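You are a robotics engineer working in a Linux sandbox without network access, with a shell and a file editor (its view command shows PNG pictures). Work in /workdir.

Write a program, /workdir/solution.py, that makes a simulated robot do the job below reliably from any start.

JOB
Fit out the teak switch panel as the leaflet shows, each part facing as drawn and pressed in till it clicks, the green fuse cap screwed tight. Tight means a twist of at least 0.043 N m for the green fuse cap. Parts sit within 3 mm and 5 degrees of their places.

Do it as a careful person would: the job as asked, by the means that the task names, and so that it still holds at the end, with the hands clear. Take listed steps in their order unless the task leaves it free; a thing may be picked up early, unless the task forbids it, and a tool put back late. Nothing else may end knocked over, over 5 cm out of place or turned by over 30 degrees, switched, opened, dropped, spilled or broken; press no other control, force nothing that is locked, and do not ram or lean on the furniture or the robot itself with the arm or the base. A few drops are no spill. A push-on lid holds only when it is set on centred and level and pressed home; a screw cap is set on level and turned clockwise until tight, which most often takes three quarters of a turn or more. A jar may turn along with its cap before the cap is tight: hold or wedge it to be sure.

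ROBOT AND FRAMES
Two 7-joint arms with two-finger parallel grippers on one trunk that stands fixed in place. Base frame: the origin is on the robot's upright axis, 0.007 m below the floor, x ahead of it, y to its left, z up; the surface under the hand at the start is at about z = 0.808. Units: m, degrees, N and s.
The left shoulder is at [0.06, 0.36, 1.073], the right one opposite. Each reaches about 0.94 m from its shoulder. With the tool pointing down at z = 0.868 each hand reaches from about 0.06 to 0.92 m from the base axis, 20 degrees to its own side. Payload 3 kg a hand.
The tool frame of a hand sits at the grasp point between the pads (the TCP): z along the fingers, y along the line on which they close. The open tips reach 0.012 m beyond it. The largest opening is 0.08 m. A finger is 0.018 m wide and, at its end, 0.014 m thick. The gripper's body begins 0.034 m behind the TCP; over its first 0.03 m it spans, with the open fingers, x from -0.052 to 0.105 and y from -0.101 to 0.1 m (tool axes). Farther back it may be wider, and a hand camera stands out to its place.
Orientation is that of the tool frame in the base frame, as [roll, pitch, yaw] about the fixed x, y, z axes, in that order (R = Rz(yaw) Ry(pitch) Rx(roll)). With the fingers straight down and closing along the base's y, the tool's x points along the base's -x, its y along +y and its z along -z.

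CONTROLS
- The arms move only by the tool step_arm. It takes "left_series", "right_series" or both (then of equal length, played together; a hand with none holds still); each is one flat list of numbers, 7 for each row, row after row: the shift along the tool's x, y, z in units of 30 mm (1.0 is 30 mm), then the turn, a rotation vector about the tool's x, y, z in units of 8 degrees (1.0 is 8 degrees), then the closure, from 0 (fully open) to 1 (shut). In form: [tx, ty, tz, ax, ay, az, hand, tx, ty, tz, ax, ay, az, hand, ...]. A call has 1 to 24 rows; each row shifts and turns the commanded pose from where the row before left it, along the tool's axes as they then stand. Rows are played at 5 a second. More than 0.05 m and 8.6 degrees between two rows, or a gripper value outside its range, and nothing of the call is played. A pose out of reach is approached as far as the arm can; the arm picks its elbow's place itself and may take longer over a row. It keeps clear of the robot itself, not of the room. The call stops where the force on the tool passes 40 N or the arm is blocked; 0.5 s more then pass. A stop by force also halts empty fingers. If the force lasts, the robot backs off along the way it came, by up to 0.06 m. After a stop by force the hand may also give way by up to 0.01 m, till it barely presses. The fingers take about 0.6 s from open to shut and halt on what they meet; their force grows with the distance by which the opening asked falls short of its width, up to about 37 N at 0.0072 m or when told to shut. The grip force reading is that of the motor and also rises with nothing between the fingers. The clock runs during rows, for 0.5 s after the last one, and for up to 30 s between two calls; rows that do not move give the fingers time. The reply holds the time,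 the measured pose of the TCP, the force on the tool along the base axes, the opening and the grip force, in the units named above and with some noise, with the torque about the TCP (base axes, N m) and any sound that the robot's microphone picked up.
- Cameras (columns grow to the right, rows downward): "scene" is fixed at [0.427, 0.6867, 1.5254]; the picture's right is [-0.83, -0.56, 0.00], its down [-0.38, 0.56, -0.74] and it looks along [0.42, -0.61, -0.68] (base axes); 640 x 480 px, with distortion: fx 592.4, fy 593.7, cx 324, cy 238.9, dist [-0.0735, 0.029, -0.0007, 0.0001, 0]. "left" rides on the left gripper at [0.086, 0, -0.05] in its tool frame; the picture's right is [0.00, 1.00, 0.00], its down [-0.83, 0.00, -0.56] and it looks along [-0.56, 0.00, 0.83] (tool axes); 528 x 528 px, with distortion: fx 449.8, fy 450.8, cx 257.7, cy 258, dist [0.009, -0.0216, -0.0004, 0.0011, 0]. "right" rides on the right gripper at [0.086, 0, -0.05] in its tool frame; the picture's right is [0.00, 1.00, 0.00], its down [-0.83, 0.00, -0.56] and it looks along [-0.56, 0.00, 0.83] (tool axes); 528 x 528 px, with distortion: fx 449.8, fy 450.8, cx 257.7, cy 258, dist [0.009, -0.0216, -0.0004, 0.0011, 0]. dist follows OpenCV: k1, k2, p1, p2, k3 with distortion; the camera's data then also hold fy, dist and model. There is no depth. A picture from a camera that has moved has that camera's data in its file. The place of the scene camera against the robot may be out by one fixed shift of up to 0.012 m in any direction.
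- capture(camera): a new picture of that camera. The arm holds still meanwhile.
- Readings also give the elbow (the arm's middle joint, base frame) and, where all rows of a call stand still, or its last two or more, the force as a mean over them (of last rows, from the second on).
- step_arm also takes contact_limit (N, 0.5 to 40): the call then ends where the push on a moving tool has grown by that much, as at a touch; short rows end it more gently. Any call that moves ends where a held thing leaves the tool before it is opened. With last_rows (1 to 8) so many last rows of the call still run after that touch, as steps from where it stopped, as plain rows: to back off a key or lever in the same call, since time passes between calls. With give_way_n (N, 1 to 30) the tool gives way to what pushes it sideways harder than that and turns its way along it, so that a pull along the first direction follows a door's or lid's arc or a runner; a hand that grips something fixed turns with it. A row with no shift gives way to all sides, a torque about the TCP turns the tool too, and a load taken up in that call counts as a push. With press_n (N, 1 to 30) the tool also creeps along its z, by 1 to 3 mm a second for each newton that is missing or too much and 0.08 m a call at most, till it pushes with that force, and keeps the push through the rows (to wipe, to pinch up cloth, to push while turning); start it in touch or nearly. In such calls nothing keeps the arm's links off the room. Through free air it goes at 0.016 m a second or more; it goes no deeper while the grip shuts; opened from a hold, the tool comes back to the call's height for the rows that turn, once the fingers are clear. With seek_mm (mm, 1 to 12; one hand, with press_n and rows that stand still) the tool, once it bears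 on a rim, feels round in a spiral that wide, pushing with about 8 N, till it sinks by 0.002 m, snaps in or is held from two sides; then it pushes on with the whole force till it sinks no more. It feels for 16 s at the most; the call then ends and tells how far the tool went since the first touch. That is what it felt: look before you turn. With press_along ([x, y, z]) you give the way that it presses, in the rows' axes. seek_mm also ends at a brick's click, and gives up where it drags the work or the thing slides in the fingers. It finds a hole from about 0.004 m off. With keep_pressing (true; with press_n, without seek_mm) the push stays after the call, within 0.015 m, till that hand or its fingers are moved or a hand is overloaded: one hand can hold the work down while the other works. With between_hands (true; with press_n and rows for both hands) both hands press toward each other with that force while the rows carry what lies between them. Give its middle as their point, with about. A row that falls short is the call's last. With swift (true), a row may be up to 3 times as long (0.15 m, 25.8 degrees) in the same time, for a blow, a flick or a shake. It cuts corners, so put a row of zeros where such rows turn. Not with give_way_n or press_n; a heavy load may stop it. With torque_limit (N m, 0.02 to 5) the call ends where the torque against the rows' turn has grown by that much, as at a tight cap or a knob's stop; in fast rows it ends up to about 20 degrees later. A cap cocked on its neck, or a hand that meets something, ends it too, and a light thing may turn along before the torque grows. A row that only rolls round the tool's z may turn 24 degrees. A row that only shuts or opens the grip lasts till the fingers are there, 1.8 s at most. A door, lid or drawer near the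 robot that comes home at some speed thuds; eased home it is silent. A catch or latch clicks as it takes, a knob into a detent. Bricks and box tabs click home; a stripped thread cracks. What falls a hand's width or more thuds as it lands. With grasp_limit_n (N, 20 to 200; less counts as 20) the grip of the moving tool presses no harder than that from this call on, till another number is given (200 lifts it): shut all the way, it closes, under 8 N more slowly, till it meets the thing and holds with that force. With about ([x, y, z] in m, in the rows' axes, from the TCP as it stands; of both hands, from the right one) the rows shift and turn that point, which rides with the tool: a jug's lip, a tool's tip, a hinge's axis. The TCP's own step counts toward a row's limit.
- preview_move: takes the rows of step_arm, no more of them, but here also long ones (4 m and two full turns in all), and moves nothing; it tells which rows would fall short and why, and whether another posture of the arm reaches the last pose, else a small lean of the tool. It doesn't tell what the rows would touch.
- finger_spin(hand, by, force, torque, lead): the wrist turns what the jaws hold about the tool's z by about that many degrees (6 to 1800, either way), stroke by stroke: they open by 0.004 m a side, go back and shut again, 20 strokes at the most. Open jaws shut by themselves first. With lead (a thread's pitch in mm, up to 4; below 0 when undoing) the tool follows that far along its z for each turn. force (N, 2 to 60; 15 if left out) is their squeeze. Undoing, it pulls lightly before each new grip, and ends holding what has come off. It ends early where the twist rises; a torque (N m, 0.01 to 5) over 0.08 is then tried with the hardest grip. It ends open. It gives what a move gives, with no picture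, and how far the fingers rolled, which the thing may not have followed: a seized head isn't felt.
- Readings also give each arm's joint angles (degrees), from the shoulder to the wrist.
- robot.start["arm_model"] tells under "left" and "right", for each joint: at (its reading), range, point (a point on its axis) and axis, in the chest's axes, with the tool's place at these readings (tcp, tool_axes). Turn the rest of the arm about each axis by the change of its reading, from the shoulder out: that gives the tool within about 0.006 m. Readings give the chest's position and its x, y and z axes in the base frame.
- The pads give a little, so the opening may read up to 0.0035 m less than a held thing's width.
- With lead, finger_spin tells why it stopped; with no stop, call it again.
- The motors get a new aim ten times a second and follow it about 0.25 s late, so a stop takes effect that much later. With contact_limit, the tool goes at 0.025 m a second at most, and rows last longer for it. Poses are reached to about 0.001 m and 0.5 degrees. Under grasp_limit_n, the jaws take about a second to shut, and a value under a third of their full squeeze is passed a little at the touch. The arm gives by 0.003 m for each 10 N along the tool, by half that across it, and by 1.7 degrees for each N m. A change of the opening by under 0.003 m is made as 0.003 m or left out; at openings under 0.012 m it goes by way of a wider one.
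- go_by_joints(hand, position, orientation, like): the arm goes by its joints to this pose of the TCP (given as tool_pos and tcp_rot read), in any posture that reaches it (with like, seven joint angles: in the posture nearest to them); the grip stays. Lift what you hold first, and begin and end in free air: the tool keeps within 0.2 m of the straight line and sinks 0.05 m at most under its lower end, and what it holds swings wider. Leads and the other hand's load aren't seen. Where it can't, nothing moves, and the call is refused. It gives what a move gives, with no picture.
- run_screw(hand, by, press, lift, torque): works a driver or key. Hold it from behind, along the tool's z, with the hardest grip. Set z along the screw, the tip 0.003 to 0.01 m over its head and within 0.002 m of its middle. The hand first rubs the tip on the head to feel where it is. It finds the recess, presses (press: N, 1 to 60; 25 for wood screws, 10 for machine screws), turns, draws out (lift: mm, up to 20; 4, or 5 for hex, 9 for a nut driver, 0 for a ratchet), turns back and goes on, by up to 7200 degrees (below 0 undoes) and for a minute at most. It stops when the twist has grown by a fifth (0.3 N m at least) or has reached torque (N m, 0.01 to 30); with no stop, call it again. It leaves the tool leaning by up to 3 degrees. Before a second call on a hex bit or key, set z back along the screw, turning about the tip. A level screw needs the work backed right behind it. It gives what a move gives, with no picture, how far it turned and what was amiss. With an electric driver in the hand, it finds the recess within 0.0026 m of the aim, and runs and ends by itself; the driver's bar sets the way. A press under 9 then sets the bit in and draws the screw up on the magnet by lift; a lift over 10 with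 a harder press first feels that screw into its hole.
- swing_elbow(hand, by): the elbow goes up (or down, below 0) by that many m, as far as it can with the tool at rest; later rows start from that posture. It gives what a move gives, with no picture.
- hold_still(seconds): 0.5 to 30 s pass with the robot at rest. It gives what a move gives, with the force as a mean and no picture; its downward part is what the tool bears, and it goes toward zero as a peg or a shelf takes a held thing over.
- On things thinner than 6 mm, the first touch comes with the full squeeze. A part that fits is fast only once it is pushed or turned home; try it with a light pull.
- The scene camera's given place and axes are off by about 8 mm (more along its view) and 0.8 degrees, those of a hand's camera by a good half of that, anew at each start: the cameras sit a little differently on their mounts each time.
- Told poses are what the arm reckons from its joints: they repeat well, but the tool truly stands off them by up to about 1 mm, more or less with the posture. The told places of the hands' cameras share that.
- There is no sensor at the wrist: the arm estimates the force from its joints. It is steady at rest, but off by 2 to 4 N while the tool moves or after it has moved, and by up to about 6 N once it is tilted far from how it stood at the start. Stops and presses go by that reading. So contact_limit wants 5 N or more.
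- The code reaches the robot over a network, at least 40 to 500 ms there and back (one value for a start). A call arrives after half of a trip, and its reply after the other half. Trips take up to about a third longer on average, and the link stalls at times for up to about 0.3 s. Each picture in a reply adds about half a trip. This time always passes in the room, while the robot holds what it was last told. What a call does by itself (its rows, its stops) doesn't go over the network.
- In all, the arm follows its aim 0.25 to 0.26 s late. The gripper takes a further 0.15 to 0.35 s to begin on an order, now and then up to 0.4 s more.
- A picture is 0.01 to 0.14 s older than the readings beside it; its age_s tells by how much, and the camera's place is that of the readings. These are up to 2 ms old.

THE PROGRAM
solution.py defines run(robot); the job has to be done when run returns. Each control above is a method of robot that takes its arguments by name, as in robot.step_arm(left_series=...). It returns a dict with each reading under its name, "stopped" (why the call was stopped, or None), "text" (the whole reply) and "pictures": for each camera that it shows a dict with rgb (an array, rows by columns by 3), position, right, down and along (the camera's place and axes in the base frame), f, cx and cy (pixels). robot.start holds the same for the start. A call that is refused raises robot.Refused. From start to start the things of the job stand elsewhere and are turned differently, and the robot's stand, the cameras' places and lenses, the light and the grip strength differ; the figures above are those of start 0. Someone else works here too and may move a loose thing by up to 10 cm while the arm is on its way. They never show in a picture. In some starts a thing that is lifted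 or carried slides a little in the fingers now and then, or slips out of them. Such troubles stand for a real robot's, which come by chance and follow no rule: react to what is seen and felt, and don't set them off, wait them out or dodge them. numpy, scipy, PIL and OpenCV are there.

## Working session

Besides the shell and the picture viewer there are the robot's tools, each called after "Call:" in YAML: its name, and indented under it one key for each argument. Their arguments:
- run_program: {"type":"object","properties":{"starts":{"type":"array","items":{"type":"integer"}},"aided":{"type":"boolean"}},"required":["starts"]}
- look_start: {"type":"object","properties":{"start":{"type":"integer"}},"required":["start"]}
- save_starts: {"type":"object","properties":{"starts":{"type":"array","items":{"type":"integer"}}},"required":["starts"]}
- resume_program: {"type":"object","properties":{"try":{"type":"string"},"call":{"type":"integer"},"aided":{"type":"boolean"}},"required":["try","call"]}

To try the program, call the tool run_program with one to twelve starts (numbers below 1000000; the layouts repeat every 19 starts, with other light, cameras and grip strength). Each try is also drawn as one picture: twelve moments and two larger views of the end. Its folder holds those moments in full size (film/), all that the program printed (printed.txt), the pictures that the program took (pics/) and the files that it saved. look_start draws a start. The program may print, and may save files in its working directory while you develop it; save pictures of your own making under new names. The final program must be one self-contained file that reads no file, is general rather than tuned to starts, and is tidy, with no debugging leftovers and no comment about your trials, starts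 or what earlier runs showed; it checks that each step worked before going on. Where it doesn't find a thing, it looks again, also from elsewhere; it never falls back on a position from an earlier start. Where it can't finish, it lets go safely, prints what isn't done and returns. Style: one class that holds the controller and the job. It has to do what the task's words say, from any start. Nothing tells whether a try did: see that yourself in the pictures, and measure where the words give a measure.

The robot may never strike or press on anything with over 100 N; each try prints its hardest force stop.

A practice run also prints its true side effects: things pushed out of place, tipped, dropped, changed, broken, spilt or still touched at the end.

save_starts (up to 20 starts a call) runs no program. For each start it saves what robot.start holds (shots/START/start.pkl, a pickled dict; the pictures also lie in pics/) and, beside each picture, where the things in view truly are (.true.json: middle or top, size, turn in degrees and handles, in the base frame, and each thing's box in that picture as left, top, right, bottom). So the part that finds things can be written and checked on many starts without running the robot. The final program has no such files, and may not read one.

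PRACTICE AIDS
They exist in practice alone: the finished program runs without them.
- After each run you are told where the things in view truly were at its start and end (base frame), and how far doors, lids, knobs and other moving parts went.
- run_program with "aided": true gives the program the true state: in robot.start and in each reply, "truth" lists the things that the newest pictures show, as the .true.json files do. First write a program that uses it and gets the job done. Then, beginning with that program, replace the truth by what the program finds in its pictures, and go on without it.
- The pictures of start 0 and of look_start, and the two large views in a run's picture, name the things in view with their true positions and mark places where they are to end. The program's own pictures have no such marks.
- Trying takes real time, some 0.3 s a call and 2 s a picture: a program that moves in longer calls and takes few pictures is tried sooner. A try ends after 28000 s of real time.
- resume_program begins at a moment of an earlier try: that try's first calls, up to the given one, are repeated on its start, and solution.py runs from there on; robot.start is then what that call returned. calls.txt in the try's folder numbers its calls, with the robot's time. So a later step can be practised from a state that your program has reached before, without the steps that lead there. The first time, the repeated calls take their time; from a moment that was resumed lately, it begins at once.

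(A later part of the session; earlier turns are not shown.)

```bash
cd /workdir && cat src/d_arm.py src/e_control.py
```

```text
# The arms and hands.

DOWN = np.diag([-1.0, 1.0, -1.0, 1.0])
UP = np.array([0, 0, 1])
OPEN = 0.08
REACH = 0.95
PLAY = 9 * MM
NUDGES = list(itertools.product((0, -15, 15, -30, 30), (0, -6, 6, -12, 12)))
PAD_MIDDLE, PAD_HALF = np.array([0, 2.5]) * MM, np.array([6.5, 7]) * MM
UPPER_ARM, FOREARM, FOREARM_CRANK, WRIST_OFFSET, TOOL_LENGTH = 0.3266, 0.3928, 0.2116, 0.088, 0.207
FINGER = shape(prism("black", rectangle(19, 15.5, 0, 7.6), -8, 12.3),
               prism("white", rectangle(21, 22, 0, 16), -40, -8), step=10)


def lattice(xs, ys, zs):
    return np.array(list(itertools.product(xs, ys, zs))) * MM


FINGER_POINTS = np.vstack([lattice((-7, 0, 7), (0, 5, 10), [12]),
                           lattice((-9, 0, 9), (0, 7, 14), (9, 0)),
                           lattice((-10, 0, 10), (0, 9, 18), [-10]),
                           lattice((-10.5, 0, 10.5), (0, 13, 26), (-22, -33))])
BODY_POINTS = np.vstack([lattice((-19, 0, 19), np.linspace(-101, 101, 13), [-34]),
                         lattice((-26, 26), np.linspace(-103, 103, 11), [-60]),
                         lattice((-32, 32), np.linspace(-104, 104, 11), (-85, -105)),
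                         lattice((-18, 18), (-95, -70, 70, 95), [-130]),
                         lattice([96], (-14, 0, 14), [-44]),
                         lattice((77, 108), (-14, 0, 14), [-59]),
                         lattice((45, 62), [0], [-70]),
                         lattice((-52.5, -38), (-17, 0, 17), (-45, -63, -81)),
                         *(lifted(circle(96), z)[::2] for z in (-115, -150, -185, -220))])
BALL_POINTS = 0.055 * unit(lattice((-1, 0, 1), (-1, 0, 1), (-1.5, -0.3)))
MARGINS = np.array([1.2, 3, 7, 14]) * MM
BARRED, HIT = 20, 500
NEARNESS_COSTS = {"fingers": (HIT, 0.6, 0.2, 0), "body": (HIT, HIT, 2, 0.5), "wrist": (HIT, HIT, BARRED, 2),
                  "load": (HIT, BARRED, 5, 1)}


def posture(arm, poses):
    """How the arm stands, elbow up, at each tool pose, and how near to its limits that is."""
    z = poses[:, :3, 2]
    flange = poses[:, :3, 3] - TOOL_LENGTH * z
    back = arm.shoulder - flange + [0, 0, 0.05]
    for _ in range(7):
        side = across(back, z)
        wrist = flange + WRIST_OFFSET * side
        length = np.linalg.norm(arm.shoulder - wrist, axis=1, keepdims=True)
        line = (arm.shoulder - wrist) / length
        cosine = (FOREARM ** 2 + length ** 2 - UPPER_ARM ** 2) / (2 * FOREARM * length)
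        rise = np.arccos(np.clip(cosine, -1, 1)) + FOREARM_CRANK
        back = np.cos(rise) * line + np.sin(rise) * across(np.array([0, 0, 1]), line)
    spare = UPPER_ARM + FOREARM - length[:, 0]
    bend = between(-back, z)
    roll = between(across(z, back), across(line, back))
    spin = (arm.side * heading(np.einsum("nk,nkj->jn", side, poses[:, :3, :2])) + 225) % 360 - 180
    leeway = np.array([(spare - 0.005) / 0.025, (bend - 12) / 20, (150 - roll) / 50, (158 - abs(spin)) / 30])
    return Record(leeway=leeway, spin=spin, wrist=wrist, back=back, hinge=np.cross(side, z))


def lean(degrees, toward):
    """The turn that swings a downward tool's tip toward a compass direction."""
    return turn("z", toward) @ turn("y", -degrees) @ turn("z", -toward)


def lean_and_yaw(pose):
    z = pose[:3, 2]
    swing = lean(between(z, np.array([0, 0, -1])), heading(z))
    return rotvec(swing[:3, :3]), heading(-(swing.T @ pose)[:, 0])


def straight(start, goal, stride=0.04, sweep=7.5):
    """Evenly spaced poses after start, up to goal."""
    count = int(max(distance(start, goal) / stride, angle(start, goal) / sweep)) + 1
    spin = rotvec(start[:3, :3].T @ goal[:3, :3])
    way = goal[:3, 3] - start[:3, 3]
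    return [shift(*way * t) @ start @ nudge(np.r_[0, 0, 0, spin * t])
            for t in np.arange(1, count + 1) / count]


def through(stops):
    """Poses along stops that are given as position, lean and yaw, with a pause at each."""
    poses = []
    for start, goal in zip(stops, stops[1:]):
        way = goal - start
        turned = np.hypot(np.degrees(np.linalg.norm(way[3:6])), way[6])
        count = int(max(np.linalg.norm(way[:3]) / 0.025, turned / 7)) + 1
        for t in [*np.arange(1, count + 1) / count, 1]:
            poses.append(nudge((start + t * way)[:6]) @ turn("z", start[6] + t * way[6]) @ DOWN)
    return np.array(poses)


def row(start, goal, opening):
    step = inverse(start) @ goal
    return [*step[:3, 3] / 0.03, *np.degrees(rotvec(step[:3, :3])) / 8, 1 - opening / OPEN]


# The opening and the height at which fingertips press a part that is not pressed at its highest point.
PRESS_SPOTS = {"regulator": (14, 11), "bell push": (20, 11), "cover frame": (50, 9.8)}


def grips(name):
    """Where a part can be pinched: the axis of closing, the size and middle of that box, and a cost."""
    if name == "cover frame":
        return [("x", (60, 16, 9.8), (0, y, 4.9), abs(y) / 50) for y in range(-90, 91, 15)]
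    if name == "socket guard":
        return [("x", (11.2, 21.2, 13), (0, 0, 8.7), 0), ("y", (11.2, 21.2, 13), (0, 0, 8.7), 0.3),
                ("y", (22, 32, 2), (0, 0, 1), 3)]
    if name == "knob":
        return [("x", (26, 0, 15.5), (0, 0, 8), 0)]
    if name == "fuse cap":
        return [("x", (18, 0, 15.5), (0, 0, 8), 0), ("z", (4, 4, 23.4), (0, 0, 4.1), 4)]
    width, top = 45 if name in WIDE else 22, min(SHAPES[name].high[2] / MM, 14)
    return [("x", (45, width, 11), (0, 0, 5.5), 0), ("y", (45, width, 11), (0, 0, 5.5), 0.3),
            ("x", (38, width - 4, 22), (0, 0, -11), 1), ("z", (38, width - 4, 22 + top), (0, 0, top / 2 - 11), 3)]


@functools.cache
def grasps(name):
    """Tool poses in a part's frame, with the width of each and a cost that grows as the pads touch less."""
    closing = {"x": turn("z", 90) @ DOWN, "y": DOWN, "z": turn("x", 90)}
    shifts, bites = np.arange(-7, 8, 3.5), (4.5, 7, 9, 11.5, 14, 17.5, 22)
    if name == "fuse cap":
        shifts, bites = np.arange(-9, 10, 1.5), np.arange(4.5, 16, 1.25)
    found = []
    for axis, size, middle, cost in grips(name):
        width = size["xyz".index(axis)] * MM
        box = lattice(*(m + s * np.linspace(-0.47, 0.47, 1 if a == axis else 21)
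                        for a, m, s in zip("xyz", middle, size)))
        fingers = finger_points(np.array([width + 3 * MM]))[0]
        flips = (0, 180) if TURNS_ALIKE[name] == 1 or axis == "z" else (0,)
        pitches = range(0, 360 // TURNS_ALIKE[name], 10) if axis == "z" else (*range(0, 360, 10), -55, -35, 35, 55)
        options = []
        for pitch, flip, x, bite in itertools.product(pitches, flips, shifts, bites):
            centred = shift(*np.array(middle) * MM) @ closing[axis] @ turn("y", pitch) @ turn("z", flip)
            nearest = apply(inverse(centred), box)[:, 2].min()
            grasp = centred @ shift(x * MM, 0, nearest + (bite - 12) * MM)
            touch = apply(inverse(grasp), box)[:, ::2] - PAD_MIDDLE
            touch = touch[(abs(touch) < PAD_HALF).all(1)]
            if len(touch) and all(depth(hull, apply(grasp, fingers)).min() > 0.5 * MM for hull in SHAPES[name].hulls):
                options.append((grasp, np.linalg.norm(touch.std(0)), np.linalg.norm(touch.mean(0)) + abs(x) * MM / 3))
        broadest = max(breadth for _, breadth, _ in options)
        found += [(grasp, width, cost + 1.5 * (broadest / breadth - 1) + 80 * off)
                  for grasp, breadth, off in options if breadth > 0.36 * broadest]
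    return [np.array(column) for column in zip(*found)]


def opening_for(tools, corners):
    """How far the fingers have to open to pass a part's corners."""
    closing = tools[..., :3, 1]
    sideways = closing @ corners.T - (closing * tools[..., :3, 3]).sum(-1, keepdims=True)
    return 2 * abs(sideways).max(-1) + PLAY


def finger_points(openings):
    one = FINGER_POINTS + openings[:, None, None] * [0, 0.5, 0]
    return np.concatenate([one, one * [1, -1, 1]], 1)


# Reliefs: maps of how high things stand, in the table's frame, one for each of the margins.

CELL, CORNER, CELLS = 1.5 * MM, np.array([-0.3, -0.54]), (440, 720)


@functools.cache
def relief_cells():
    return (np.moveaxis(np.indices(CELLS), 0, -1) + 0.5) * CELL + CORNER


def raise_relief(relief, form, pose):
    corners = apply(pose, form.corners)[:, :2] - CORNER
    low, high = (np.clip(c / CELL, 0, CELLS).astype(int) for c in (corners.min(0) - 0.025, corners.max(0) + 0.025))
    window = np.s_[low[0]:high[0], low[1]:high[1]]
    cells = relief_cells()[window]
    for hull in form.hulls:
        planes = hull @ inverse(pose)
        up = np.where(abs(planes[:, 2]) < 1e-6, 1e-6, planes[:, 2])
        outside = cells @ planes[:, :2].T + planes[:, 3]
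        for layer, margin in zip(relief, MARGINS):
            heights = (margin - outside) / up
            top, bottom = heights[..., up > 0].min(-1), heights[..., up < 0].max(-1)
            layer[window] = np.maximum(layer[window], np.where(top > bottom, top, -1))


def inland(points):
    """How far points lie inside the table's edge."""
    return (TABLE_HALF - abs(points[..., :2] - TABLE_MIDDLE)).min(-1)


@functools.cache
def room_relief():
    """The table with the panel and the leaflet, the wall behind it and the cabinet on its right."""
    cells = relief_cells()
    relief = np.full((len(MARGINS), *CELLS), -0.05, np.float32)
    for layer, margin in zip(relief, MARGINS):
        layer[inland(cells) > -margin] = margin
        layer[cells[..., 1] < margin - 0.44] = margin + 0.095
        layer[cells[..., 0] > 0.278 - margin] = 1
        layer[(cells[..., 0] > 0.23) & (abs(cells[..., 1]) < 0.21 + margin)] = 0.3
    raise_relief(relief, PANEL, shift(z=PANEL_HEIGHT))
    raise_relief(relief, LEAFLET, LEAFLET_PLACE)
    return relief


def nearness(relief, points, costs):
    """For each set of points, the cost of the smallest margin that it fails to keep."""
    i, j = (np.clip((points[..., k] - CORNER[k]) / CELL, 0, CELLS[k] - 1).astype(np.int32) for k in (0, 1))
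    total, close = np.zeros(len(points)), np.arange(len(points))
    for layer, cost in zip(relief[::-1], costs[::-1]):
        close = close[(layer[i[close], j[close]] > points[close, :, 2]).any(1)]
        total[close] = cost
    return total


class PanelFitter:
    """The robot's controller, what it has seen of the table, and the steps of the job.

    A step that does not work out raises RuntimeError.
    """

    def __init__(self, robot):
        self.robot, self.reply = robot, robot.start
        self.arms = [self.new_arm("right", -1), self.new_arm("left", 1)]
        self.seats = list(seats())
        self.panel = self.table = self.leaflet = self.room = self.relief = None
        self.loose, self.fitted = [], []
        self.sounds = ""

    def new_arm(self, name, side):
        chest = rigid(np.transpose(self.reply["chest axes"]), self.reply["chest position"])
        arm = Record(name=name, side=side, shoulder=apply(chest, [0.06, 0.36 * side, 0]),
                     home=chest @ shift(0.4, 0.45 * side, 0.02) @ DOWN, opening=OPEN, held=None, light=(5.1, 0.07, -0.17))
        arm.aim = self.tool(arm)
        arm.mount = arm.told_mount = inverse(arm.aim) @ camera_pose(self.reply["pictures"][name])
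        return arm

    # Moving.

    def tool(self, arm):
        facing = Rotation.from_euler("xyz", self.reply[arm.name + "_tcp_rot"], degrees=True)
        return rigid(facing.as_matrix(), self.reply[arm.name + "_tool_pos"])

    def note(self, reply):
        self.reply = reply
        self.sounds += " ".join(line for line in reply["text"].splitlines() if line.startswith("heard"))

    def play(self, arm, poses, **options):
        """Takes the tool through poses, and tells whether it got there without a stop."""
        for first in range(0, len(poses), 24):
            batch = [arm.aim, *poses[first:first + 24]]
            series = [float(v) for pair in zip(batch, batch[1:]) for v in row(*pair, arm.opening)]
            self.note(self.robot.step_arm(**{arm.name + "_series": series}, **options))
            arm.aim = self.tool(arm) if self.reply["stopped"] else batch[-1]
            if self.reply["stopped"]:
                return False
        return True

    def follow(self, arm, poses):
        """A move through free air."""
        goal = poses[-1]
        for _ in range(3):
            if not self.play(arm, [*poses, goal]):
                raise RuntimeError(f"the {arm.name} arm was stopped: {self.reply['stopped']}")
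            if distance(self.tool(arm), goal) < 1.5 * MM and angle(self.tool(arm), goal) < 1.2:
                return
            arm.aim = self.tool(arm)
            poses = straight(arm.aim, goal)
        raise RuntimeError(f"the {arm.name} arm falls short of its aim")

    def steer(self, arm, goal, within=0.2 * MM):
        """Brings the tool to a pose near by as exactly as the joints' friction allows."""
        self.follow(arm, straight(arm.aim, goal, 8 * MM) + [goal] * 2)
        for gain in (0, 0.6, 0.6, 0, 0.6):
            error = departure(goal, self.tool(arm), goal) * UNITS
            if np.linalg.norm(error * [1, 1, 1, 0.04, 0.04, 0.04]) < within:
                return
            self.play(arm, [goal @ nudge(gain * error) @ inverse(goal) @ arm.aim] * 3)

    def lift(self, arm, height):
        self.play(arm, straight(arm.aim, shift(z=height) @ arm.aim, 0.01))

    def lower(self, arm, goal, stride):
        """Goes toward a pose till something is touched, and tells how far over it that ended."""
        if not self.play(arm, straight(arm.aim, goal, stride) + [goal], contact_limit=8):
            self.play(arm, [arm.aim])
        return self.tool(arm)[2, 3] - goal[2, 3]

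    def set_grip(self, arm, opening):
        arm.opening = min(opening, OPEN)
        self.play(arm, [arm.aim] * 3)

    def travel(self, arm, goal):
        """Goes to a pose by the way that keeps best clear of the room and of the arm's limits."""
        for other in self.arms:
            if other is not arm and goal is not arm.home and distance(other.aim, other.home) > 0.02:
                self.travel(other, other.home)
        start, end = (np.r_[pose[:3, 3], *lean_and_yaw(pose)] for pose in (arm.aim, goal))
        yaw = start[6] + (end[6] - start[6] + 180) % 360 - 180
        load = None if arm.held is None else apply(inverse(arm.held.grasp), arm.held.form.edge[::4])
        best = Record(cost=np.inf)
        for detours in self.detours(arm, start, end):
            for end[6], stops in itertools.product((yaw, yaw - np.copysign(360, yaw - start[6])), detours):
                poses = through([start, *(np.r_[s[:6], start[6] + s[6] * (end[6] - start[6])] for s in stops), end])
                opening = arm.opening if arm.held is None else arm.held.width
                costs = self.effort(arm, poses, np.full(len(poses), opening), load, moving=True)
                winding = abs(np.diff(posture(arm, poses).spin)).max() > 90
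                cost = 0.05 * len(poses) + (costs - max(costs[0], costs[-1])).clip(0).sum() + 500 * winding
                if arm.held:
                    over = apply(inverse(self.table), poses[:, :3, 3])
                    cost += (over[:, 2] * (1 + 40 * (0.1 - inland(over)).clip(0))).sum()
                if cost < best.cost:
                    best = Record(cost=cost, poses=poses)
            if best.cost < 5:
                break
        if best.cost > 400:
            raise RuntimeError(f"no clear way for the {arm.name} arm")
        self.follow(arm, best.poses)

    def detours(self, arm, start, end):
        """Stops to go by, plain ways first. Their yaw is given as a share of the whole turn."""
        def stop(near, z, inward, upright, share):
            place = near[:2] + inward * (np.array([0.58, 0.5 * (near[1] + 0.2 * arm.side)]) - near[:2])
            return np.r_[place, max(z, near[2]), near[3:6] * (1 - upright), share]

        heights = self.table[2, 3] + np.array([0.07, 0.085, 0.1, 0.125, 0.17, 0.23]) if self.panel else [0]
        yield [[]] + [[stop(start, z, 0, 0, 0), stop(end, z, 0, 0, 1)] for z in heights]
        yield [[stop(start, z, 0, 0, 0), stop(start, z, *leaving, share), stop(end, z, *coming, 1 - share),
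                stop(end, z, 0, 0, 1)]
               for z in heights[-4:] for share in (0, 0.3)
               for leaving, coming in itertools.product(((0, 1), (0.5, 0), (0.8, 1)), repeat=2)]

    def effort(self, arm, poses, openings, load=None, moving=False):
        """What tool poses cost in nearness to the arm's limits and to things; BARRED or more rules one out."""
        stance = posture(arm, poses)
        costs = ((1 - stance.leeway).clip(0) ** 2).sum(0) + 200 * (-stance.leeway).clip(0).sum(0)
        if self.panel is None:
            return costs
        back = inverse(self.table)
        poses = back @ poses
        centres = [stance.wrist + 0.05 * stance.hinge, stance.wrist - 0.05 * stance.hinge, stance.wrist]
        centres = apply(back, np.stack(centres, 1))[:, :, None]
        groups = [(lambda k: apply_each(poses[k], finger_points(openings[k])), "load" if moving else "fingers"),
                  (lambda k: apply_each(poses[k], BODY_POINTS), "wrist" if moving else "body"),
                  (lambda k: (centres[k] + BALL_POINTS).reshape(len(k), 3 * len(BALL_POINTS), 3), "wrist")]
        if load is not None:
            groups.append((lambda k: apply_each(poses[k], load), "load"))
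        for points, kind in groups:
            live = np.flatnonzero(moving | (costs < BARRED))
            costs[live] += nearness(self.relief, points(live), NEARNESS_COSTS[kind])
        return np.where(moving | (costs < BARRED), costs, np.inf)

    def map_out(self, *left_out):
        """Draws the relief of all things but those left out."""
        self.relief = self.room.copy()
        for part in self.loose + self.fitted:
            if not any(part is other for other in left_out):
                raise_relief(self.relief, part.form, inverse(self.table) @ part.pose)
```

```bash
cd /workdir && cat src/f_looking.py src/g_planning.py src/h_job.py
```

```text
    # Looking.

    def things(self, *left_out):
        """Shapes and poses of what may stand in a camera's way."""
        standing = [self.panel, self.leaflet, *self.loose, *self.fitted]
        return [(thing.form, thing.pose) for thing in standing if not any(thing is t for t in left_out)]

    def look(self, arm):
        picture = self.robot.capture(camera=arm.name)["pictures"][arm.name]
        tool = camera_pose(picture) @ inverse(arm.told_mount)
        jaw = shift(y=self.reply[arm.name + "_opening"] / 2)
        view = Record(tool=tool, pose=tool @ arm.mount, fx=picture["f"], fy=picture.get("fy", picture["f"]),
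                      cx=picture["cx"], cy=picture["cy"], dist=picture.get("dist", [0] * 5), tones=None,
                      rgb=cv2.GaussianBlur(picture["rgb"].astype(np.float32), (0, 0), 0.7),
                      fingers=[(FINGER, tool @ turn("z", a) @ jaw) for a in (0, 180)])
        if self.panel:
            cloth = ground_grid(self.table, (-0.135, 0.26), (-0.385, 0.385), 4 * MM).reshape(-1, 3)
            pixels, inside = project(view, cloth)
            inside[inside] = ~hidden(cloth[inside], view.pose[:3, 3], self.things() + view.fingers)
            view.tones, arm.light = tones_of(view.rgb, pixels[inside], arm.light)
        return view

    def look_at(self, arm, point, facing, reach):
        """Takes a picture of a point, with the tool facing as asked or as near to that as is safe."""
        changes = list(itertools.product((0, 12, 24), range(0, 360, 45), range(-60, 61, 20), (1, 1.2, 1.5)))
        poses = []
        for tilt, toward, yaw, farther in changes:
            turned = lean(tilt, toward) @ turn("z", yaw) @ facing
            poses.append(shift(*point - apply(turned @ arm.mount, [0, 0, reach * farther])) @ turned)
        arm.opening = OPEN
        costs = self.effort(arm, np.array(poses), np.full(len(poses), OPEN), moving=True)
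        self.travel(arm, poses[np.argmin(costs + abs(np.array(changes)) @ [0.08, 0, 0.04, 4])])
        return self.look(arm)

    def set_panel(self, pose):
        """Takes the panel's pose, and with it that of the table, the leaflet and the walls."""
        self.panel = Record(form=PANEL, pose=pose)
        self.table = pose @ shift(z=-PANEL_HEIGHT)
        self.leaflet = Record(form=LEAFLET, pose=self.table @ LEAFLET_PLACE)
        self.room = room_relief()
        self.map_out()

    def find_panel(self):
        self.travel(self.arms[1], self.arms[1].home)
        for arm, (x, y) in itertools.product(self.arms, ((0.56, 0.03), (0.5, 0.25), (0.45, -0.05))):
            self.travel(arm, shift(x, y * arm.side, arm.shoulder[2] + 0.03) @ DOWN)
            found = spot_panel(self.look(arm), np.arange(0.79, 0.92, 0.012), range(-30, 31, 3))
            if found.support > 0.55:
                self.set_panel(shift(*found.pose[:3, 3]) @ turn("z", heading(found.pose[:, 0])))
                return
        raise RuntimeError("the panel is not in sight")

    def calibrate(self, arm):
        """Measures how the hand's camera truly sits, from pictures of the panel from five sides."""
        pose, sightings = self.panel.pose, []
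        toward = heading(pose[:3, 3] - arm.shoulder)
        for yaw, tilt in ((0, 20), (70, 8), (0, 0), (-70, 8), (-150, 30)):
            facing = lean(tilt, toward) @ turn("z", toward + arm.side * yaw) @ DOWN
            view = self.look_at(arm, apply(pose, [-0.015, 0, 0]), facing, 0.255)
            view.tones = None
            found = max(spot_panel(view, pose[2, 3] + np.arange(-3, 4) * 6 * MM, heading(pose[:, 0]) + np.r_[-1.5, 0, 1.5]),
                        fit(PANEL, pose, [view], (15, 15, 15, 1.5, 1.5, 4), axes=pose, reaches=(4, 2, 1.2)),
                        key=lambda result: result.support)
            if found.support > 0.6:
                doubt = np.linalg.inv(found.sharpness) + np.diag([0.3, 0.3, 0.3, 0.08, 0.08, 0.08]) ** 2
                weight = np.linalg.inv(np.linalg.cholesky(doubt))
                sightings.append((view.tool, inverse(view.pose) @ found.pose, weight))
                arm.mount, pose = adjust_mount(arm.mount, arm.told_mount, pose, sightings)
        if len(sightings) < 3:
            raise RuntimeError(f"the {arm.name} camera does not make out the panel")
        return pose

    def survey(self):
        """Finds the loose parts in pictures of the whole table."""
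        views, ahead = [], heading(self.table[:, 0])
        self.map_out()
        for arm in sorted(self.arms, key=lambda arm: -distance(arm.aim, arm.home)):
            for x, y, yaw, tilt in ((0.07, 0.29, -170, 32), (0.07, 0.27, -70, 12), (-0.07, 0.05, -30, -5),
                                    (0.15, 0.3, 0, 0), (0.05, 0.33, 60, 5), (-0.04, 0.3, 0, -15)):
                facing = lean(tilt, ahead) @ turn("z", ahead + arm.side * yaw) @ DOWN
                views.append(self.look_at(arm, apply(self.table, [x, y * arm.side, 0]), facing, 0.325))
        self.loose = []
        self.gather(views, ground_grid(self.table, (-0.17, 0.3), (-0.42, 0.42), 3 * MM))
        self.gather(views, ground_grid(self.panel.pose, (-0.12, 0.12), (-0.15, 0.15), 3 * MM))
        self.map_out()

    def missing(self):
        wanted = Counter(seat.name for seat in self.seats) + Counter(["block"])
        return wanted - Counter(part.name for part in self.loose + self.fitted)

    def gather(self, views, grid):
        """Adds the missing parts that the pictures show resting on a grid to the loose ones."""
        kinds = [(name, rest) for name in self.missing() for rest in rests(name)]
        others = self.things()
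        found = [examine(name, pose, views, others) for name, pose in propose(kinds, views, grid, 3 * MM, others)
                 if inland(apply(inverse(self.table) @ pose, SHAPES[name].middle)) > 0]
        new = []
        for part in sorted(filter(convincing, found), key=lambda part: -part.merit):
            if not any(overlap(part, other) for other in self.loose + self.fitted + new):
                new.append(part)
        for part in sorted(new, key=rating, reverse=True):
            kin = {name for name, _ in lookalikes(part.name, part.pose)}
            if kin & set(self.missing()):
                part = identify(part, views, others + [(p.form, p.pose) for p in new if p is not part])
                part.views = views
                self.loose.append(part)

    def check_neighbours(self, view, part):
        for other in self.loose:
            if other is not part and distance(other.pose, part.pose) < 0.15:
                others = self.things(other) + [(part.form, part.pose)]
                seen = examine(other.name, other.pose, [view], others, (2, 2, 1, 2, 2, 3), (2,))
                if seen.sight > 200 and rating(seen) < 0.3:
                    raise RuntimeError(f"the {other.name} is no longer where it was")

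    def review(self, view, part):
        """Refreshes a part's pose from a close picture."""
        self.check_neighbours(view, part)
        seen = examine(part.name, part.pose, [view], self.things(part), (3, 3, 0.7, 1, 1, 4))
        if rating(seen) < 0.9:
            raise RuntimeError(f"the {part.name} is no longer where it was")
        part.pose = seen.pose

    def check_hold(self, arm, view, twist=0):
        """Measures how the part sits in the fingers, and tells whether it has stayed put.

        twist is the most by which it may be turned about the upright from where it is expected.
        """
        part = arm.held
        if self.reply[arm.name + "_opening"] < part.width - 6 * MM:
            raise RuntimeError(f"the {part.name} has left the fingers")
        steady = seen = fit(part.form, view.tool @ inverse(part.grasp), [view], (1, 0.4, 0.1, 0.2, 0.1, 0.3),
                            axes=view.tool @ turn("y", -55), reaches=(1.5, 0.7))
        freedom = (3, 0.7 + abs(twist) / 5, 3, 1 + abs(twist) / 4, 4, 1 + abs(twist) / 4)
        for shifts, pitches in (((-4, 0, 4), (-12, 0, 12)), ((-12, -7, 0, 7, 12), range(-45, 46, 15))):
            for x, z, pitch, yaw in itertools.product(shifts, shifts, pitches, {0, twist / 2, twist}):
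                tool = rigid(turn("z", yaw)[:3, :3] @ view.tool[:3, :3], view.tool[:3, 3])
                pose = tool @ shift(x * MM, 0, z * MM) @ turn("y", pitch) @ inverse(part.grasp)
                trial = fit(part.form, pose, [view], freedom, axes=view.tool, reaches=(3, 1.5, 0.7))
                if trial.support > max(seen.support, steady.support + 0.12) and trial.seen > steady.seen / 3:
                    seen = trial
            if seen.support > 0.42:
                break
        if seen.support < 0.25:
            raise RuntimeError(f"the {part.name} is not made out in the fingers")
        part.pose, part.grasp, part.support = seen.pose, inverse(seen.pose) @ view.tool, seen.support
        return seen is steady

    def sight(self, view, host, *carried):
        """The pose of the panel, the block or a fitted part, as the arm that took a close picture reckons it."""
        others = [(part.form, part.pose) for part in carried]
        pose = host.pose
        if any(host is part for part in self.fitted):
            pose = self.sight(view, self.panel, *carried) @ inverse(self.panel.pose) @ pose
        plain = Record(**vars(view) | {"tones": None})
        return fit(host.form, pose, [plain], (1.5, 1.5, 1, 0.15, 0.15, 0.4), self.things(host) + others,
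                   reaches=(2, 1, 0.6)).pose

    def check_seated(self, view, part, place, entry):
        """Measures how a part stands over its place."""
        others = self.things(part)
        seen = max((examine(part.name, shift(z=z) @ place, [view], others, (1, 1, 2, 2, 2, 2), (2, 1, 0.7))
                    for z in np.arange(MM, entry, 2 * MM)), key=rating)
        if rating(seen) < 0.9 or angle(seen.pose, place) > 8:
            raise RuntimeError(f"the {part.name} does not stand in its seat")
        part.pose = seen.pose
        return seen

    # Planning.

    def free_spots(self):
        """Bare spots of the table, the roomiest first."""
        cells = relief_cells()
        free = (self.relief[0] < 3 * MM) & (inland(cells) > 0.02) & (cells[..., 0] < 0.14)
        room = cv2.distanceTransform(free.astype(np.uint8), cv2.DIST_L2, 5) * CELL
        merit = np.minimum(room, 0.05) + 0.1 * room - 0.03 * cells[..., 0] - (room < 0.02)
        for _ in range(7):
            spot = cells.reshape(-1, 2)[merit.argmax()]
            merit[np.linalg.norm(cells - spot, axis=-1) < 0.07] -= 0.5
            yield spot

    def stations(self, part):
        """Poses in which a part can be set down for a new grip, and what each costs."""
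        found = [(block.pose @ BLOCK_HOLES[part.name], 0) for block in self.loose
                 if block.name == "block" and part.name in BLOCK_HOLES]
        for spot in self.free_spots():
            fee = 2 * (part.name == "socket guard") + 20 * max(0.1 - inland(spot), 0)
            fee += distance(self.table @ shift(*spot), part.pose)
            for rest in rests(part.name):
                if rest[2, 2] < -0.1 or part.name in NARROW + WIDE and abs(rest[2, 0]) > 0.5:
                    continue
                if part.name == "fuse cap" and rest[2, 2] > 0.1:
                    continue
                span = 360 // TURNS_ALIKE[part.name] if rest[2, 2] > 0.999 else 360
                poses = np.array([shift(*spot) @ turn("z", yaw) @ rest for yaw in range(0, span, 30)])
                points = apply_each(poses, part.form.edge[::4]) * [1, 1, 0] + [0, 0, 14.5 * MM]
                costs = nearness(self.relief, points, (HIT, HIT, HIT, 1)) + HIT * (inland(points).min(1) < 0.015) + fee
                found += [(self.table @ pose, cost) for pose, cost in zip(poses, costs) if cost < BARRED]
        return [pose for pose, _ in found], np.array([cost for _, cost in found])

    def holdings(self, part, pose, holds, nudges=NUDGES[:1]):
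        """For each arm and grasp, the cost and the tool pose of the best way to hold a part at a pose.

        With nudges, the closing fingers may twist the part and push it aside.
        """
        middle, corners = shift(*apply(pose, part.form.middle)), apply(pose, part.form.corners)
        ways = list(itertools.product(nudges, symmetries(part.name)))
        poses = np.array([middle @ turn("z", twist) @ inverse(middle) @ pose @ alike for (twist, _), alike in ways])
        asides = np.array([shift(y=offset * MM) for (_, offset), _ in ways])
        fees = np.array([abs(twist) / 4 + abs(offset) / 2 for (twist, offset), _ in ways])
        x, y, z = poses[:, 2, :3] @ holds[:, :3, :3].T
        way, hold = np.nonzero((z < -0.05) & (x > -0.65) & (abs(y) < 0.2))
        tools = poses[way] @ holds[hold] @ asides[way]
        openings = opening_for(tools, corners)
        costs = np.full((len(self.arms), *z.shape), np.inf)
        for cost, arm in zip(costs, self.arms):
            near = (openings < OPEN + 3 * MM) & (np.linalg.norm(tools[:, :3, 3] - arm.shoulder, axis=1) < REACH)
            if near.any():
                cost[way[near], hold[near]] = self.effort(arm, tools[near], openings[near])
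        costs += fees[:, None] + 2 * (1 + z) ** 4
        best = costs.argmin(1)
        return costs.min(1), poses[best] @ holds @ asides[best]

    def plan(self, part, seat, holder=None):
        """The cheapest way to bring a part to its seat, with new grips on the way where they help.

        The result tells how the part is to be picked up, and where it is to go first.
        """
        self.map_out(part)
        holds, widths, faults = grasps(part.name)
        if holder:
            holds, widths, faults = np.r_[holds, [part.grasp]], np.r_[widths, part.width], np.r_[faults, HIT]
        elif part.name in ROUND:
            part.pose = part.pose @ turn("z", heading(part.pose[2]))
        picks, tools = self.holdings(part, part.pose, holds)
        picks += faults
        if holder:
            picks[:] = np.inf
            picks[int(holder is self.arms[1]), -1] = 0
        slant = between(-holds[:, :3, 2], UP)
        sight = between(unit(holds[:, :3, :3] @ self.arms[0].mount[:3, 3]), UP)
        places = [self.panel.pose @ seat.place @ shift(z=seat.loose)]
        last = self.holdings(part, places[0], holds)[0] + (slant / 45) ** 2 + ((sight - 60) / 10).clip(0) ** 2
        options = last[None]
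        if (picks + options).min() > 4.5:
            if not holder:
                picks, tools = self.holdings(part, part.pose, holds, NUDGES)
                picks += faults
            useful = (faults < 1.3) | (picks.min(0) < picks.min() + 1.5) | np.isfinite(last).any(0) & (slant > 25)
            stations, fees = self.stations(part)
            places += stations
            there = np.full((len(stations), *last.shape), np.inf, np.float32)
            for costs, station in zip(there, stations):
                costs[:, useful] = self.holdings(part, station, holds[useful])[0]
            for _ in range(3):
                onward = (there + faults + options.min(0)).min((1, 2))
                options = np.r_[last[None], there + (onward + fees + 3)[:, None, None]]
        totals = picks + options
        place, arm, hold = np.unravel_index(totals.argmin(), totals.shape)
        tool = self.holdings(part, places[place], holds[[hold]])[1][arm, 0]
        return Record(cost=totals.min(), part=part, arm=self.arms[arm], pick=tools[arm, hold],
                      grasp=holds[hold], width=widths[hold],
                      place=shift(z=-seat.loose * (place == 0)) @ tool @ inverse(holds[hold]), final=place == 0)

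    # Handling parts.

    def hover(self, arm, tool, target):
        """Takes a picture of a thing from a little above and behind a tool pose."""
        poses = np.array([shift(z=up * MM) @ tool @ shift(z=-back * MM)
                          for up in (20, 35, 50, 70, 100) for back in (10, 25, 40, 55, 75)])
        seen = apply_each(np.linalg.inv(poses @ arm.mount), apply(target.pose, [target.form.middle]))[:, 0]
        self.map_out()
        arm.opening = OPEN
        costs = self.effort(arm, poses, np.full(len(poses), OPEN), moving=True)
        self.travel(arm, poses[np.argmin(costs + 20 * (seen[:, 1] / seen[:, 2]) ** 2 + 30 * seen[:, 2])])
        return self.look(arm)

    def pick(self, plan):
        """Picks a part up, unless a close look shows that a new plan is needed."""
        arm, part = plan.arm, plan.part
        name, planned = part.name, part.pose
        self.review(self.hover(arm, plan.pick, part), part)
        if part.name != name or distance(part.pose, planned) > 3 * MM or angle(part.pose, planned) > 8:
            return False
        tool = part.pose @ inverse(planned) @ plan.pick
        arm.opening = min(opening_for(tool, apply(part.pose, part.form.corners)), OPEN)
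        self.follow(arm, straight(arm.aim, shift(z=0.028) @ tool, 0.015))
        if self.lower(arm, tool, 3 * MM) > 4 * MM:
            raise RuntimeError(f"the fingers met something over the {name}")
        self.set_grip(arm, 0)
        width = self.reply[arm.name + "_opening"]
        if width < plan.width - 5 * MM:
            raise RuntimeError(f"the fingers missed the {name}")
        error = departure(self.tool(arm), tool, tool) * [1, 0, 1, 0, 1, 0] * UNITS
        part.grasp, part.width, arm.held = plan.grasp @ nudge(error), max(width, plan.width), part
        twist = min((heading((part.pose @ alike @ plan.grasp @ inverse(tool))[:, 0])
                     for alike in symmetries(name)), key=abs)
        self.loose = [other for other in self.loose if other is not part]
        self.lift(arm, 0.03)
        self.check_hold(arm, self.look(arm), twist if abs(twist) > 5 else 0)
        return True

    def release(self, arm):
        part = arm.held
        part.pose, part.views = self.tool(arm) @ inverse(part.grasp), []
        arm.aim = self.tool(arm)
        self.set_grip(arm, opening_for(part.grasp, part.form.corners))
        arm.held = None
        self.loose.append(part)
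        self.lift(arm, 0.04)

    def carry(self, arm, seat):
        """Takes the held part to its seat, or else to a place for a new grip; tells whether it was the seat."""
        part, misses = arm.held, 0
        plan = self.plan(part, seat, arm)
        for _ in range(7):
            if plan.cost >= HIT:
                break
            host, entry = self.host_of(plan, seat)
            self.travel(arm, shift(z=entry + 0.016) @ plan.place @ part.grasp)
            view = self.look(arm)
            if not self.check_hold(arm, view):
                plan = self.plan(part, seat, arm)
            elif host is None:
                self.check_neighbours(view, part)
                self.put_down(arm, plan.place)
                return False
            elif self.insert(arm, self.sight(view, host, part) @ inverse(host.pose) @ plan.place, entry, misses):
                return plan.final
            else:
                misses += 1
        raise RuntimeError(f"the {part.name} does not go to its place in this grip")

    def host_of(self, plan, seat):
        """What the part is to be stuck into, if anything, and how deep."""
        if plan.final:
            return next((part for part in self.fitted if part.name == seat.host), self.panel), seat.entry
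        if plan.place[2, 3] - self.table[2, 3] > 0.012 and plan.part.name in BLOCK_HOLES and plan.place[2, 2] > 0.99:
            return next(part for part in self.loose if part.name == "block"), seat.entry
        return None, 0

    def put_down(self, arm, place):
        if self.lower(arm, place @ arm.held.grasp, 2 * MM) > 4 * MM:
            raise RuntimeError(f"something lies where the {arm.held.name} was to be set down")
        self.release(arm)

    def insert(self, arm, place, entry, misses):
        """Feeds the held part in, as deep as the hand has room, and lets go; tells whether it went in."""
        part = arm.held
        rim = shift(z=entry) @ place @ part.grasp
        depths = np.arange(4 * MM, entry, MM / 2)
        costs = self.effort(arm, np.array([shift(z=-depth) @ rim for depth in depths]),
                            np.full(len(depths), opening_for(part.grasp, part.form.corners)))
        depth = depths[costs < costs[0] + 1].max(initial=depths[0])
        self.sounds = ""
        self.steer(arm, shift(z=2 * MM) @ rim)
        self.lower(arm, shift(z=-2 * MM - depth) @ arm.aim, 0.8 * MM)
        if rim[2, 3] - self.tool(arm)[2, 3] < 3 * MM and misses:
            self.play(arm, [arm.aim] * 3, press_n=8, seek_mm=3, press_along=list(-arm.aim[2, :3]))
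            arm.aim = self.tool(arm)
        if rim[2, 3] - self.tool(arm)[2, 3] < 3 * MM:
            self.lift(arm, 0.012)
            return False
        self.release(arm)
        return True

    def press(self, seat, part):
        """Presses a part home with the fingertips."""
        place = self.panel.pose @ seat.place
        opening, height = (v * MM for v in PRESS_SPOTS.get(part.name, (0, part.form.high[2] / MM)))
        tips = np.array([shift(z=height + 4 * MM) @ turn("z", yaw) @ DOWN @ turn("y", pitch)
                         @ shift(5 * MM * np.sign(pitch), 0, -8 * MM)
                         for yaw in range(90, 450, 180 if part.name == "cover frame" else 15)
                         for pitch in range(-30, 31, 10)])
        self.map_out(part)
        costs = [self.effort(arm, shift(z=0.01) @ place @ tips, np.full(len(tips), opening))
                 + [angle(arm.aim, place @ tip) / 100 + 8 * (1 + tip[2, 2]) for tip in tips]
                 + 2 * distance(arm.aim, place) for arm in self.arms]
        arm, tip = np.unravel_index(np.argmin(costs), np.shape(costs))
        arm, tip = self.arms[arm], tips[tip]
        view = self.hover(arm, shift(z=part.pose[2, 3] - place[2, 3]) @ place @ tip, part)
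        place = self.sight(view, self.panel) @ seat.place
        self.check_seated(view, part, place, seat.entry)
        arm.opening = opening
        self.follow(arm, straight(arm.aim, shift(z=0.008 + part.pose[2, 3] - place[2, 3]) @ place @ tip, 0.01))
        self.lower(arm, shift(z=-4 * MM) @ place @ tip, 1.5 * MM)
        for _ in range(12):
            push = self.reply[arm.name + "_force"][2]
            if "snap" in self.sounds or push > 33:
                break
            self.play(arm, [shift(z=(push - 41) / 9 * MM) @ arm.aim] * 2)
        self.lift(arm, 0.04)
        if "snap" not in self.sounds:
            raise RuntimeError(f"the {part.name} did not click")

    # The job.

    def choose(self, seat):
        """The plan for the handiest loose part that suits a seat."""
        best = Record(cost=HIT)
        for part in sorted(self.loose, key=lambda part: part.pose[0, 3] - part.pose[2, 2]):
            if part.name == seat.name and best.cost > 8:
                best = min(best, self.plan(part, seat), key=lambda plan: plan.cost)
        if best.cost >= HIT:
            raise RuntimeError(f"no {seat.name} can be taken hold of")
        return best

    def bring(self, seat):
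        """Brings a part into a seat, loosely."""
        for _ in range(8):
            plan = self.choose(seat)
            if self.pick(plan) and self.carry(plan.arm, seat):
                return plan.part
        raise RuntimeError(f"the {seat.name} does not come to lie well")

    def free_hands(self):
        """Sets down what the hands still hold, on a bare spot, and lifts them clear."""
        for arm in self.arms:
            if arm.held:
                self.lift(arm, 0.02)
                self.set_grip(arm, 0)
            if arm.held and self.reply[arm.name + "_opening"] > 3 * MM:
                self.map_out()
                part = arm.held
                poses = np.array([self.table @ shift(*spot, 0.06) @ turn("z", yaw) @ DOWN
                                  for spot in self.free_spots() for yaw in range(0, 360, 30)])
                costs = self.effort(arm, shift(z=-0.04) @ poses, np.full(len(poses), OPEN))
                self.travel(arm, poses[np.argmin(costs + np.arange(len(poses)) / 12)])
                self.lower(arm, shift(z=-0.045) @ arm.aim, 1.5 * MM)
                self.set_grip(arm, part.width + 2 * PLAY)
            elif arm.opening == 0:
                self.set_grip(arm, self.reply[arm.name + "_opening"] + PLAY)
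            arm.held = None
            if arm.aim[2, 3] < self.table[2, 3] + 0.1:
                self.lift(arm, 0.04)

    def fill(self, seat):
        for attempt in range(4):
            try:
                if attempt:
                    self.free_hands()
                    self.survey()
                part = self.bring(seat)
                if part.name != "fuse cap":
                    self.press(seat, part)
                break
            except RuntimeError as trouble:
                last = trouble
        else:
            raise last
        part.pose = self.panel.pose @ seat.place
        self.loose = [other for other in self.loose if other is not part]
        self.fitted.append(part)

    def get_ready(self):
        self.find_panel()
        poses = [self.calibrate(arm) for arm in self.arms]
        self.set_panel(poses[0] @ nudge(departure(*poses[::-1], poses[0]) * UNITS / 2))
        self.survey()

    def work(self):
        if self.panel is None:
            self.get_ready()
        for seat in self.seats[len(self.fitted):]:
            self.fill(seat)


def run(robot):
    PanelFitter(robot).work()
```

```bash
cd /workdir && ls runs/ | tail -20; ls runs/015_start7 | head -80; cat runs/015_start7/log.txt | cut -c1-260
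```

```text
008_start8
008_start9
009_start10
009_start11
009_start12
009_start13
009_start14
009_start15
009_start16
009_start17
009_start18
010_start17
011_start17
012_start17
013_start17
014_start17
015_start12
015_start3
015_start7
015_start8
calls.txt
film
film.png
log.txt
o0055_review.jpg
o0060_hold.jpg
o0063_hold.jpg
o0068_review.jpg
o0073_hold.jpg
o0077_hold.jpg
o0077_sight.jpg
o0088_seated.jpg
o0088_sight.jpg
o0102_review.jpg
o0107_hold.jpg
o0109_hold.jpg
o0114_review.jpg
o0119_hold.jpg
o0122_hold.jpg
o0125_hold.jpg
o0131_review.jpg
o0136_hold.jpg
o0139_hold.jpg
o0139_sight.jpg
o0152_seated.jpg
o0152_sight.jpg
pics
printed.txt
s00.pkl
s01.pkl
s02.pkl
solution.py
v0003.pkl
v0005.pkl
v0007.pkl
v0009.pkl
v0011.pkl
v0013.pkl
v0018.pkl
v0020.pkl
v0022.pkl
v0024.pkl
v0026.pkl
v0028.pkl
v0030.pkl
v0032.pkl
v0034.pkl
v0036.pkl
v0038.pkl
v0042.pkl
v0044.pkl
v0046.pkl
v0048.pkl
v0050.pkl
v0052.pkl
v0055.pkl
v0060.pkl
v0063.pkl
v0068.pkl
v0073.pkl
v0077.pkl
v0088.pkl
v0102.pkl
v0107.pkl
v0109.pkl
v0114.pkl
v0119.pkl
v0122.pkl
v0125.pkl
v0131.pkl
v0136.pkl
v0139.pkl
v0152.pkl
v0163.pkl
v0167.pkl
v0169.pkl
v0171.pkl
v0174.pkl
v0176.pkl
v0178.pkl
survey: missing {} cover fr 162,262 1.0; cover fr 162,-258 1.0; regulato 38,170 1.0; socket 38,-171 1.0; blank 83,340 0.1; switch -92,301 0.1; pilot la -67,-166 0.1; switch -87,370 0.1; switch 18,328 0.1; fuse hol -30,-246 0.1; socket g 207,-262 1.0; switch 18
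== seat 0 pilot lamp #52 cpu 47
 pick #52 right pilot lamp [ -67.  -165.8   10.8] cost 7.4 w 45/54 6 > 5 [ -72.8 -183.7   11. ] tcp [0.  8.3 5.5]
  review #55 pilot lamp [ 0.2 -0.6 -0.5 -0.2  0.3  0.2] sup 0.61 col 0.58
  #57  r CL [ 630.  -242.8  826.1] F [ 0.1 -1.1  0.3] op 53.8 
  hold #60 [ 0.   0.1  0.2  0.1  0.  -0.1] sup 0.43 op 44.5
 hold #63 [-0.1 -0.  -0.1 -0.   0.1  0. ] sup 0.47 op 44.5
 put #63 [ -72.8 -183.7   11. ] up 0.1 5
  #64  r CL [ 621.7 -267.9  826.4] F [0.2 0.  0.5] op 44.5 
 pick #66 right pilot lamp [ -72.5 -184.1   10.5] cost 3.3 w 45/54 30v > 55 final tcp [ 0.   7.7 10.9]
  review #68 pilot lamp [-0.1  0.9 -0.1 -0.2 -0.2  0.7] sup 0.69 col 0.29
  #70  r CL [ 621.5 -273.6  826.5] F [ 0.6  0.2 -0.6] op 53.8 
  hold #73 [ 0.1  0.2  0.1 -0.1  0.   0.1] sup 0.50 op 44.1
 hold #77 [-0.  -0.  -0.1 -0.   0.   0. ] sup 0.68 op 44.1
 sight panel [0.13, -0.1, 0.29, -0.0, 0.01, -0.01] sup 0.72 n 183
 insert #77 55
  steer #83 [763.9 -20.9 888.7] [0.11, -0.05, -0.25, 0.15, -0.03, 0.33]
  #84  r CL [764.  -20.6 878.3] F [3.2 1.4 0.2] op 44.1 
 press #86
  sight panel [0.27, -0.11, 0.38, -0.22, 0.08, -0.01] sup 0.81 n 617
  seated #88 [ 1.5 -0.8 13.7 -1.4  2.4  0.2] sup 0.54 col -0.02
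  #90  r CL [763.9 -10.3 887.4] F [ 0.2 -0.7  1.5] op 0.0 TOUCH13
  #92  r  [764.  -10.3 887.1] F [-2.6 -1.8  7.1] op 0.0 
  #93  r  [764.  -10.3 886.5] F [-5.1 -3.2 12.6] op 0.0 
  #94  r  [764.  -10.2 886. ] F [-7.4 -4.2 17.2] op 0.0 
  #95  r  [764.  -10.1 884.8] F [-7.8 -3.5 19.3] op 0.0 
  #96  r  [764.  -10.1 884.8] F [-9.5 -4.3 22.8] op 0.0 
  #97  r  [764.  -10.1 884.7] F [-10.9  -4.9  25.7] op 0.0 
  #98  r  [763.8 -10.2 879.5] F [-8.5 -4.3 20. ] op 0.0 heard: snap
== seat 1 fuse holder #99 cpu 53
 pick #99 right fuse holder [ -30.  -245.6   10.9] cost 6.8 w 45/54 6 > 5 [ -11.2 -258.2   11. ] tcp [0.  4.8 5.5]
  review #102 fuse holder [ 0.   0.3 -0.1 -0.4  0.6 -0.1] sup 0.76 col 0.82
  #104  r CL [ 652.3 -329.7  822.5] F [ 0.5 -0.9 -0.1] op 53.8 
  hold #107 [ 0.1  0.1  0.1 -0.1 -0.   0. ] sup 0.49 op 44.9
 hold #109 [ 0.  0.  0.  0. -0.  0.] sup 0.40 op 44.9
 put #109 [ -11.2 -258.2   11. ] up 0.1 5
  #110  r CL [ 674.5 -349.3  822.6] F [ 0.6 -1.4  0.6] op 44.9 
 pick #112 right fuse holder [ -11.4 -257.9   10.9] cost 3.3 w 45/54 30v > 55 final tcp [ 0.   7.7 10.9]
  review #114 fuse holder [-0.2  0.9 -0.2 -0.4  0.3  0.9] sup 0.56 col 0.40
  #116  r CL [ 673.8 -352.9  826.4] F [ 0.1 -0.8  0.4] op 53.8 
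  SLID #119 [ 0.3  0.3 -0.1  0.1 10.  -0.1] sup 0.53 op 44.1
 SLID #122 [  2.2  -0.1  -1.5   0.1 -12.2  -0.1] sup 0.69 op 44.1
 hold #125 [ 0.  0.  0.  0. -0. -0.] sup 0.54 op 44.1
 put #125 [ -54.8 -308.3   22. ] up 1.0 57
  #126  r CL [ 627.9 -382.3  840.1] F [-0.8 -1.7  7.2] op 44.1 
 pick #128 right fuse holder [ -54.3 -309.    24.9] cost 0.3 w 45/54 0 > 0 final tcp [0.  0.  8.7]
  review #131 fuse holder [-0.1 -1.2 -2.3  0.9 -0.7 -0.4] sup 0.61 col 0.74
  #133  r CL [ 626.3 -390.6  837.7] F [ 1.3 -0.8  0.6] op 53.8 
  SLID #136 [-0.7  0.   1.4 -0.2 -0.8 -0.2] sup 0.47 op 44.5
 hold #139 [-0.   0.1 -0.   0.   0.  -0. ] sup 0.50 op 44.5
 sight panel [0.27, 0.06, -0.07, -0.05, 0.0, -0.06] sup 0.80 n 309
 insert #139 1
  steer #145 [762.7 -35.9 886.2] [0.43, -0.06, -0.29, -0.07, 0.04, 0.09]
  #146  r CL [762.9 -35.5 870. ] F [1.5 1.7 4.7] op 44.5 
  #147  r CL [763.1 -35.4 869.4] F [1.  1.4 6.6] op 44.5 
 press #149
  sight panel [0.51, 0.09, 0.15, -0.14, 0.03, -0.05] sup 0.76 n 375
  seated #152 [ 0.1 -0.   8.3 -0.5 -0.   0.3] sup 0.76 col 0.64
  #154  r CL [763.3 -36.7 883.3] F [ 0.2 -0.9 -0.3] op 0.0 TOUCH11
  #157  r  [763.  -35.8 882.9] F [-4.2 -3.5 11.8] op 0.0 
  #158  r  [762.9 -35.8 881. ] F [-4.9 -3.9 13.4] op 0.0 
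  #159  r  [763.2 -35.8 877.7] F [-4.5 -3.8 12.5] op 0.0 heard: snap
== seat 2 switch #160 cpu 64
 pick #160 right switch [ -91.7 -352.6   21.9] cost 1.3 w 45/54 10 > 10 final tcp [-0.  -0.2  6.9]
  !! review #163 the switch is no longer where it was
 survey: missing {} cover fr 162,262 1.0; socket 38,-171 1.0; cover fr 162,-258 1.0; regulato 38,170 1.0; blank 83,340 0.1; switch -92,301 0.1; switch -87,370 0.1; knob -83,244 1.0; switch 187,340 0.1; switch 17,328 0.1; bell pus -70,183 0.1; switch -128,-100 
 pick #194 right switch [ -91.6 -352.6   22. ] cost 1.3 w 45/54 10 > 10 final tcp [-0.  -0.2  6.9]
  !! review #197 the switch is no longer where it was
 survey: missing {} cover fr 162,262 1.0; socket 38,-171 1.0; cover fr 162,-258 1.0; blank 83,341 0.1; regulato 39,170 1.0; switch -92,301 0.1; switch -87,370 0.1; switch 18,328 0.1; switch 187,340 0.1; knob -83,244 1.0; bell pus -70,183 0.1; socket g 207,-262
 pick #225 right switch [ -91.6 -352.5   22. ] cost 1.3 w 45/54 10 > 10 final tcp [-0.  -0.2  6.9]
  !! review #229 the switch is no longer where it was
 survey: missing {} cover fr 162,262 1.0; regulato 38,170 1.0; socket 38,-171 1.0; cover fr 162,-258 1.0; blank 83,341 0.1; switch -92,301 0.1; switch -87,370 0.1; switch 17,328 0.1; switch 187,340 0.1; bell pus -70,183 0.1; socket g 207,-262 1.0; knob -83,244
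 pick #259 right switch [ -91.8 -352.6   21.8] cost 1.3 w 45/54 10 > 10 final tcp [-0.  -0.2  6.9]
  !! review #263 the switch is no longer where it was
```

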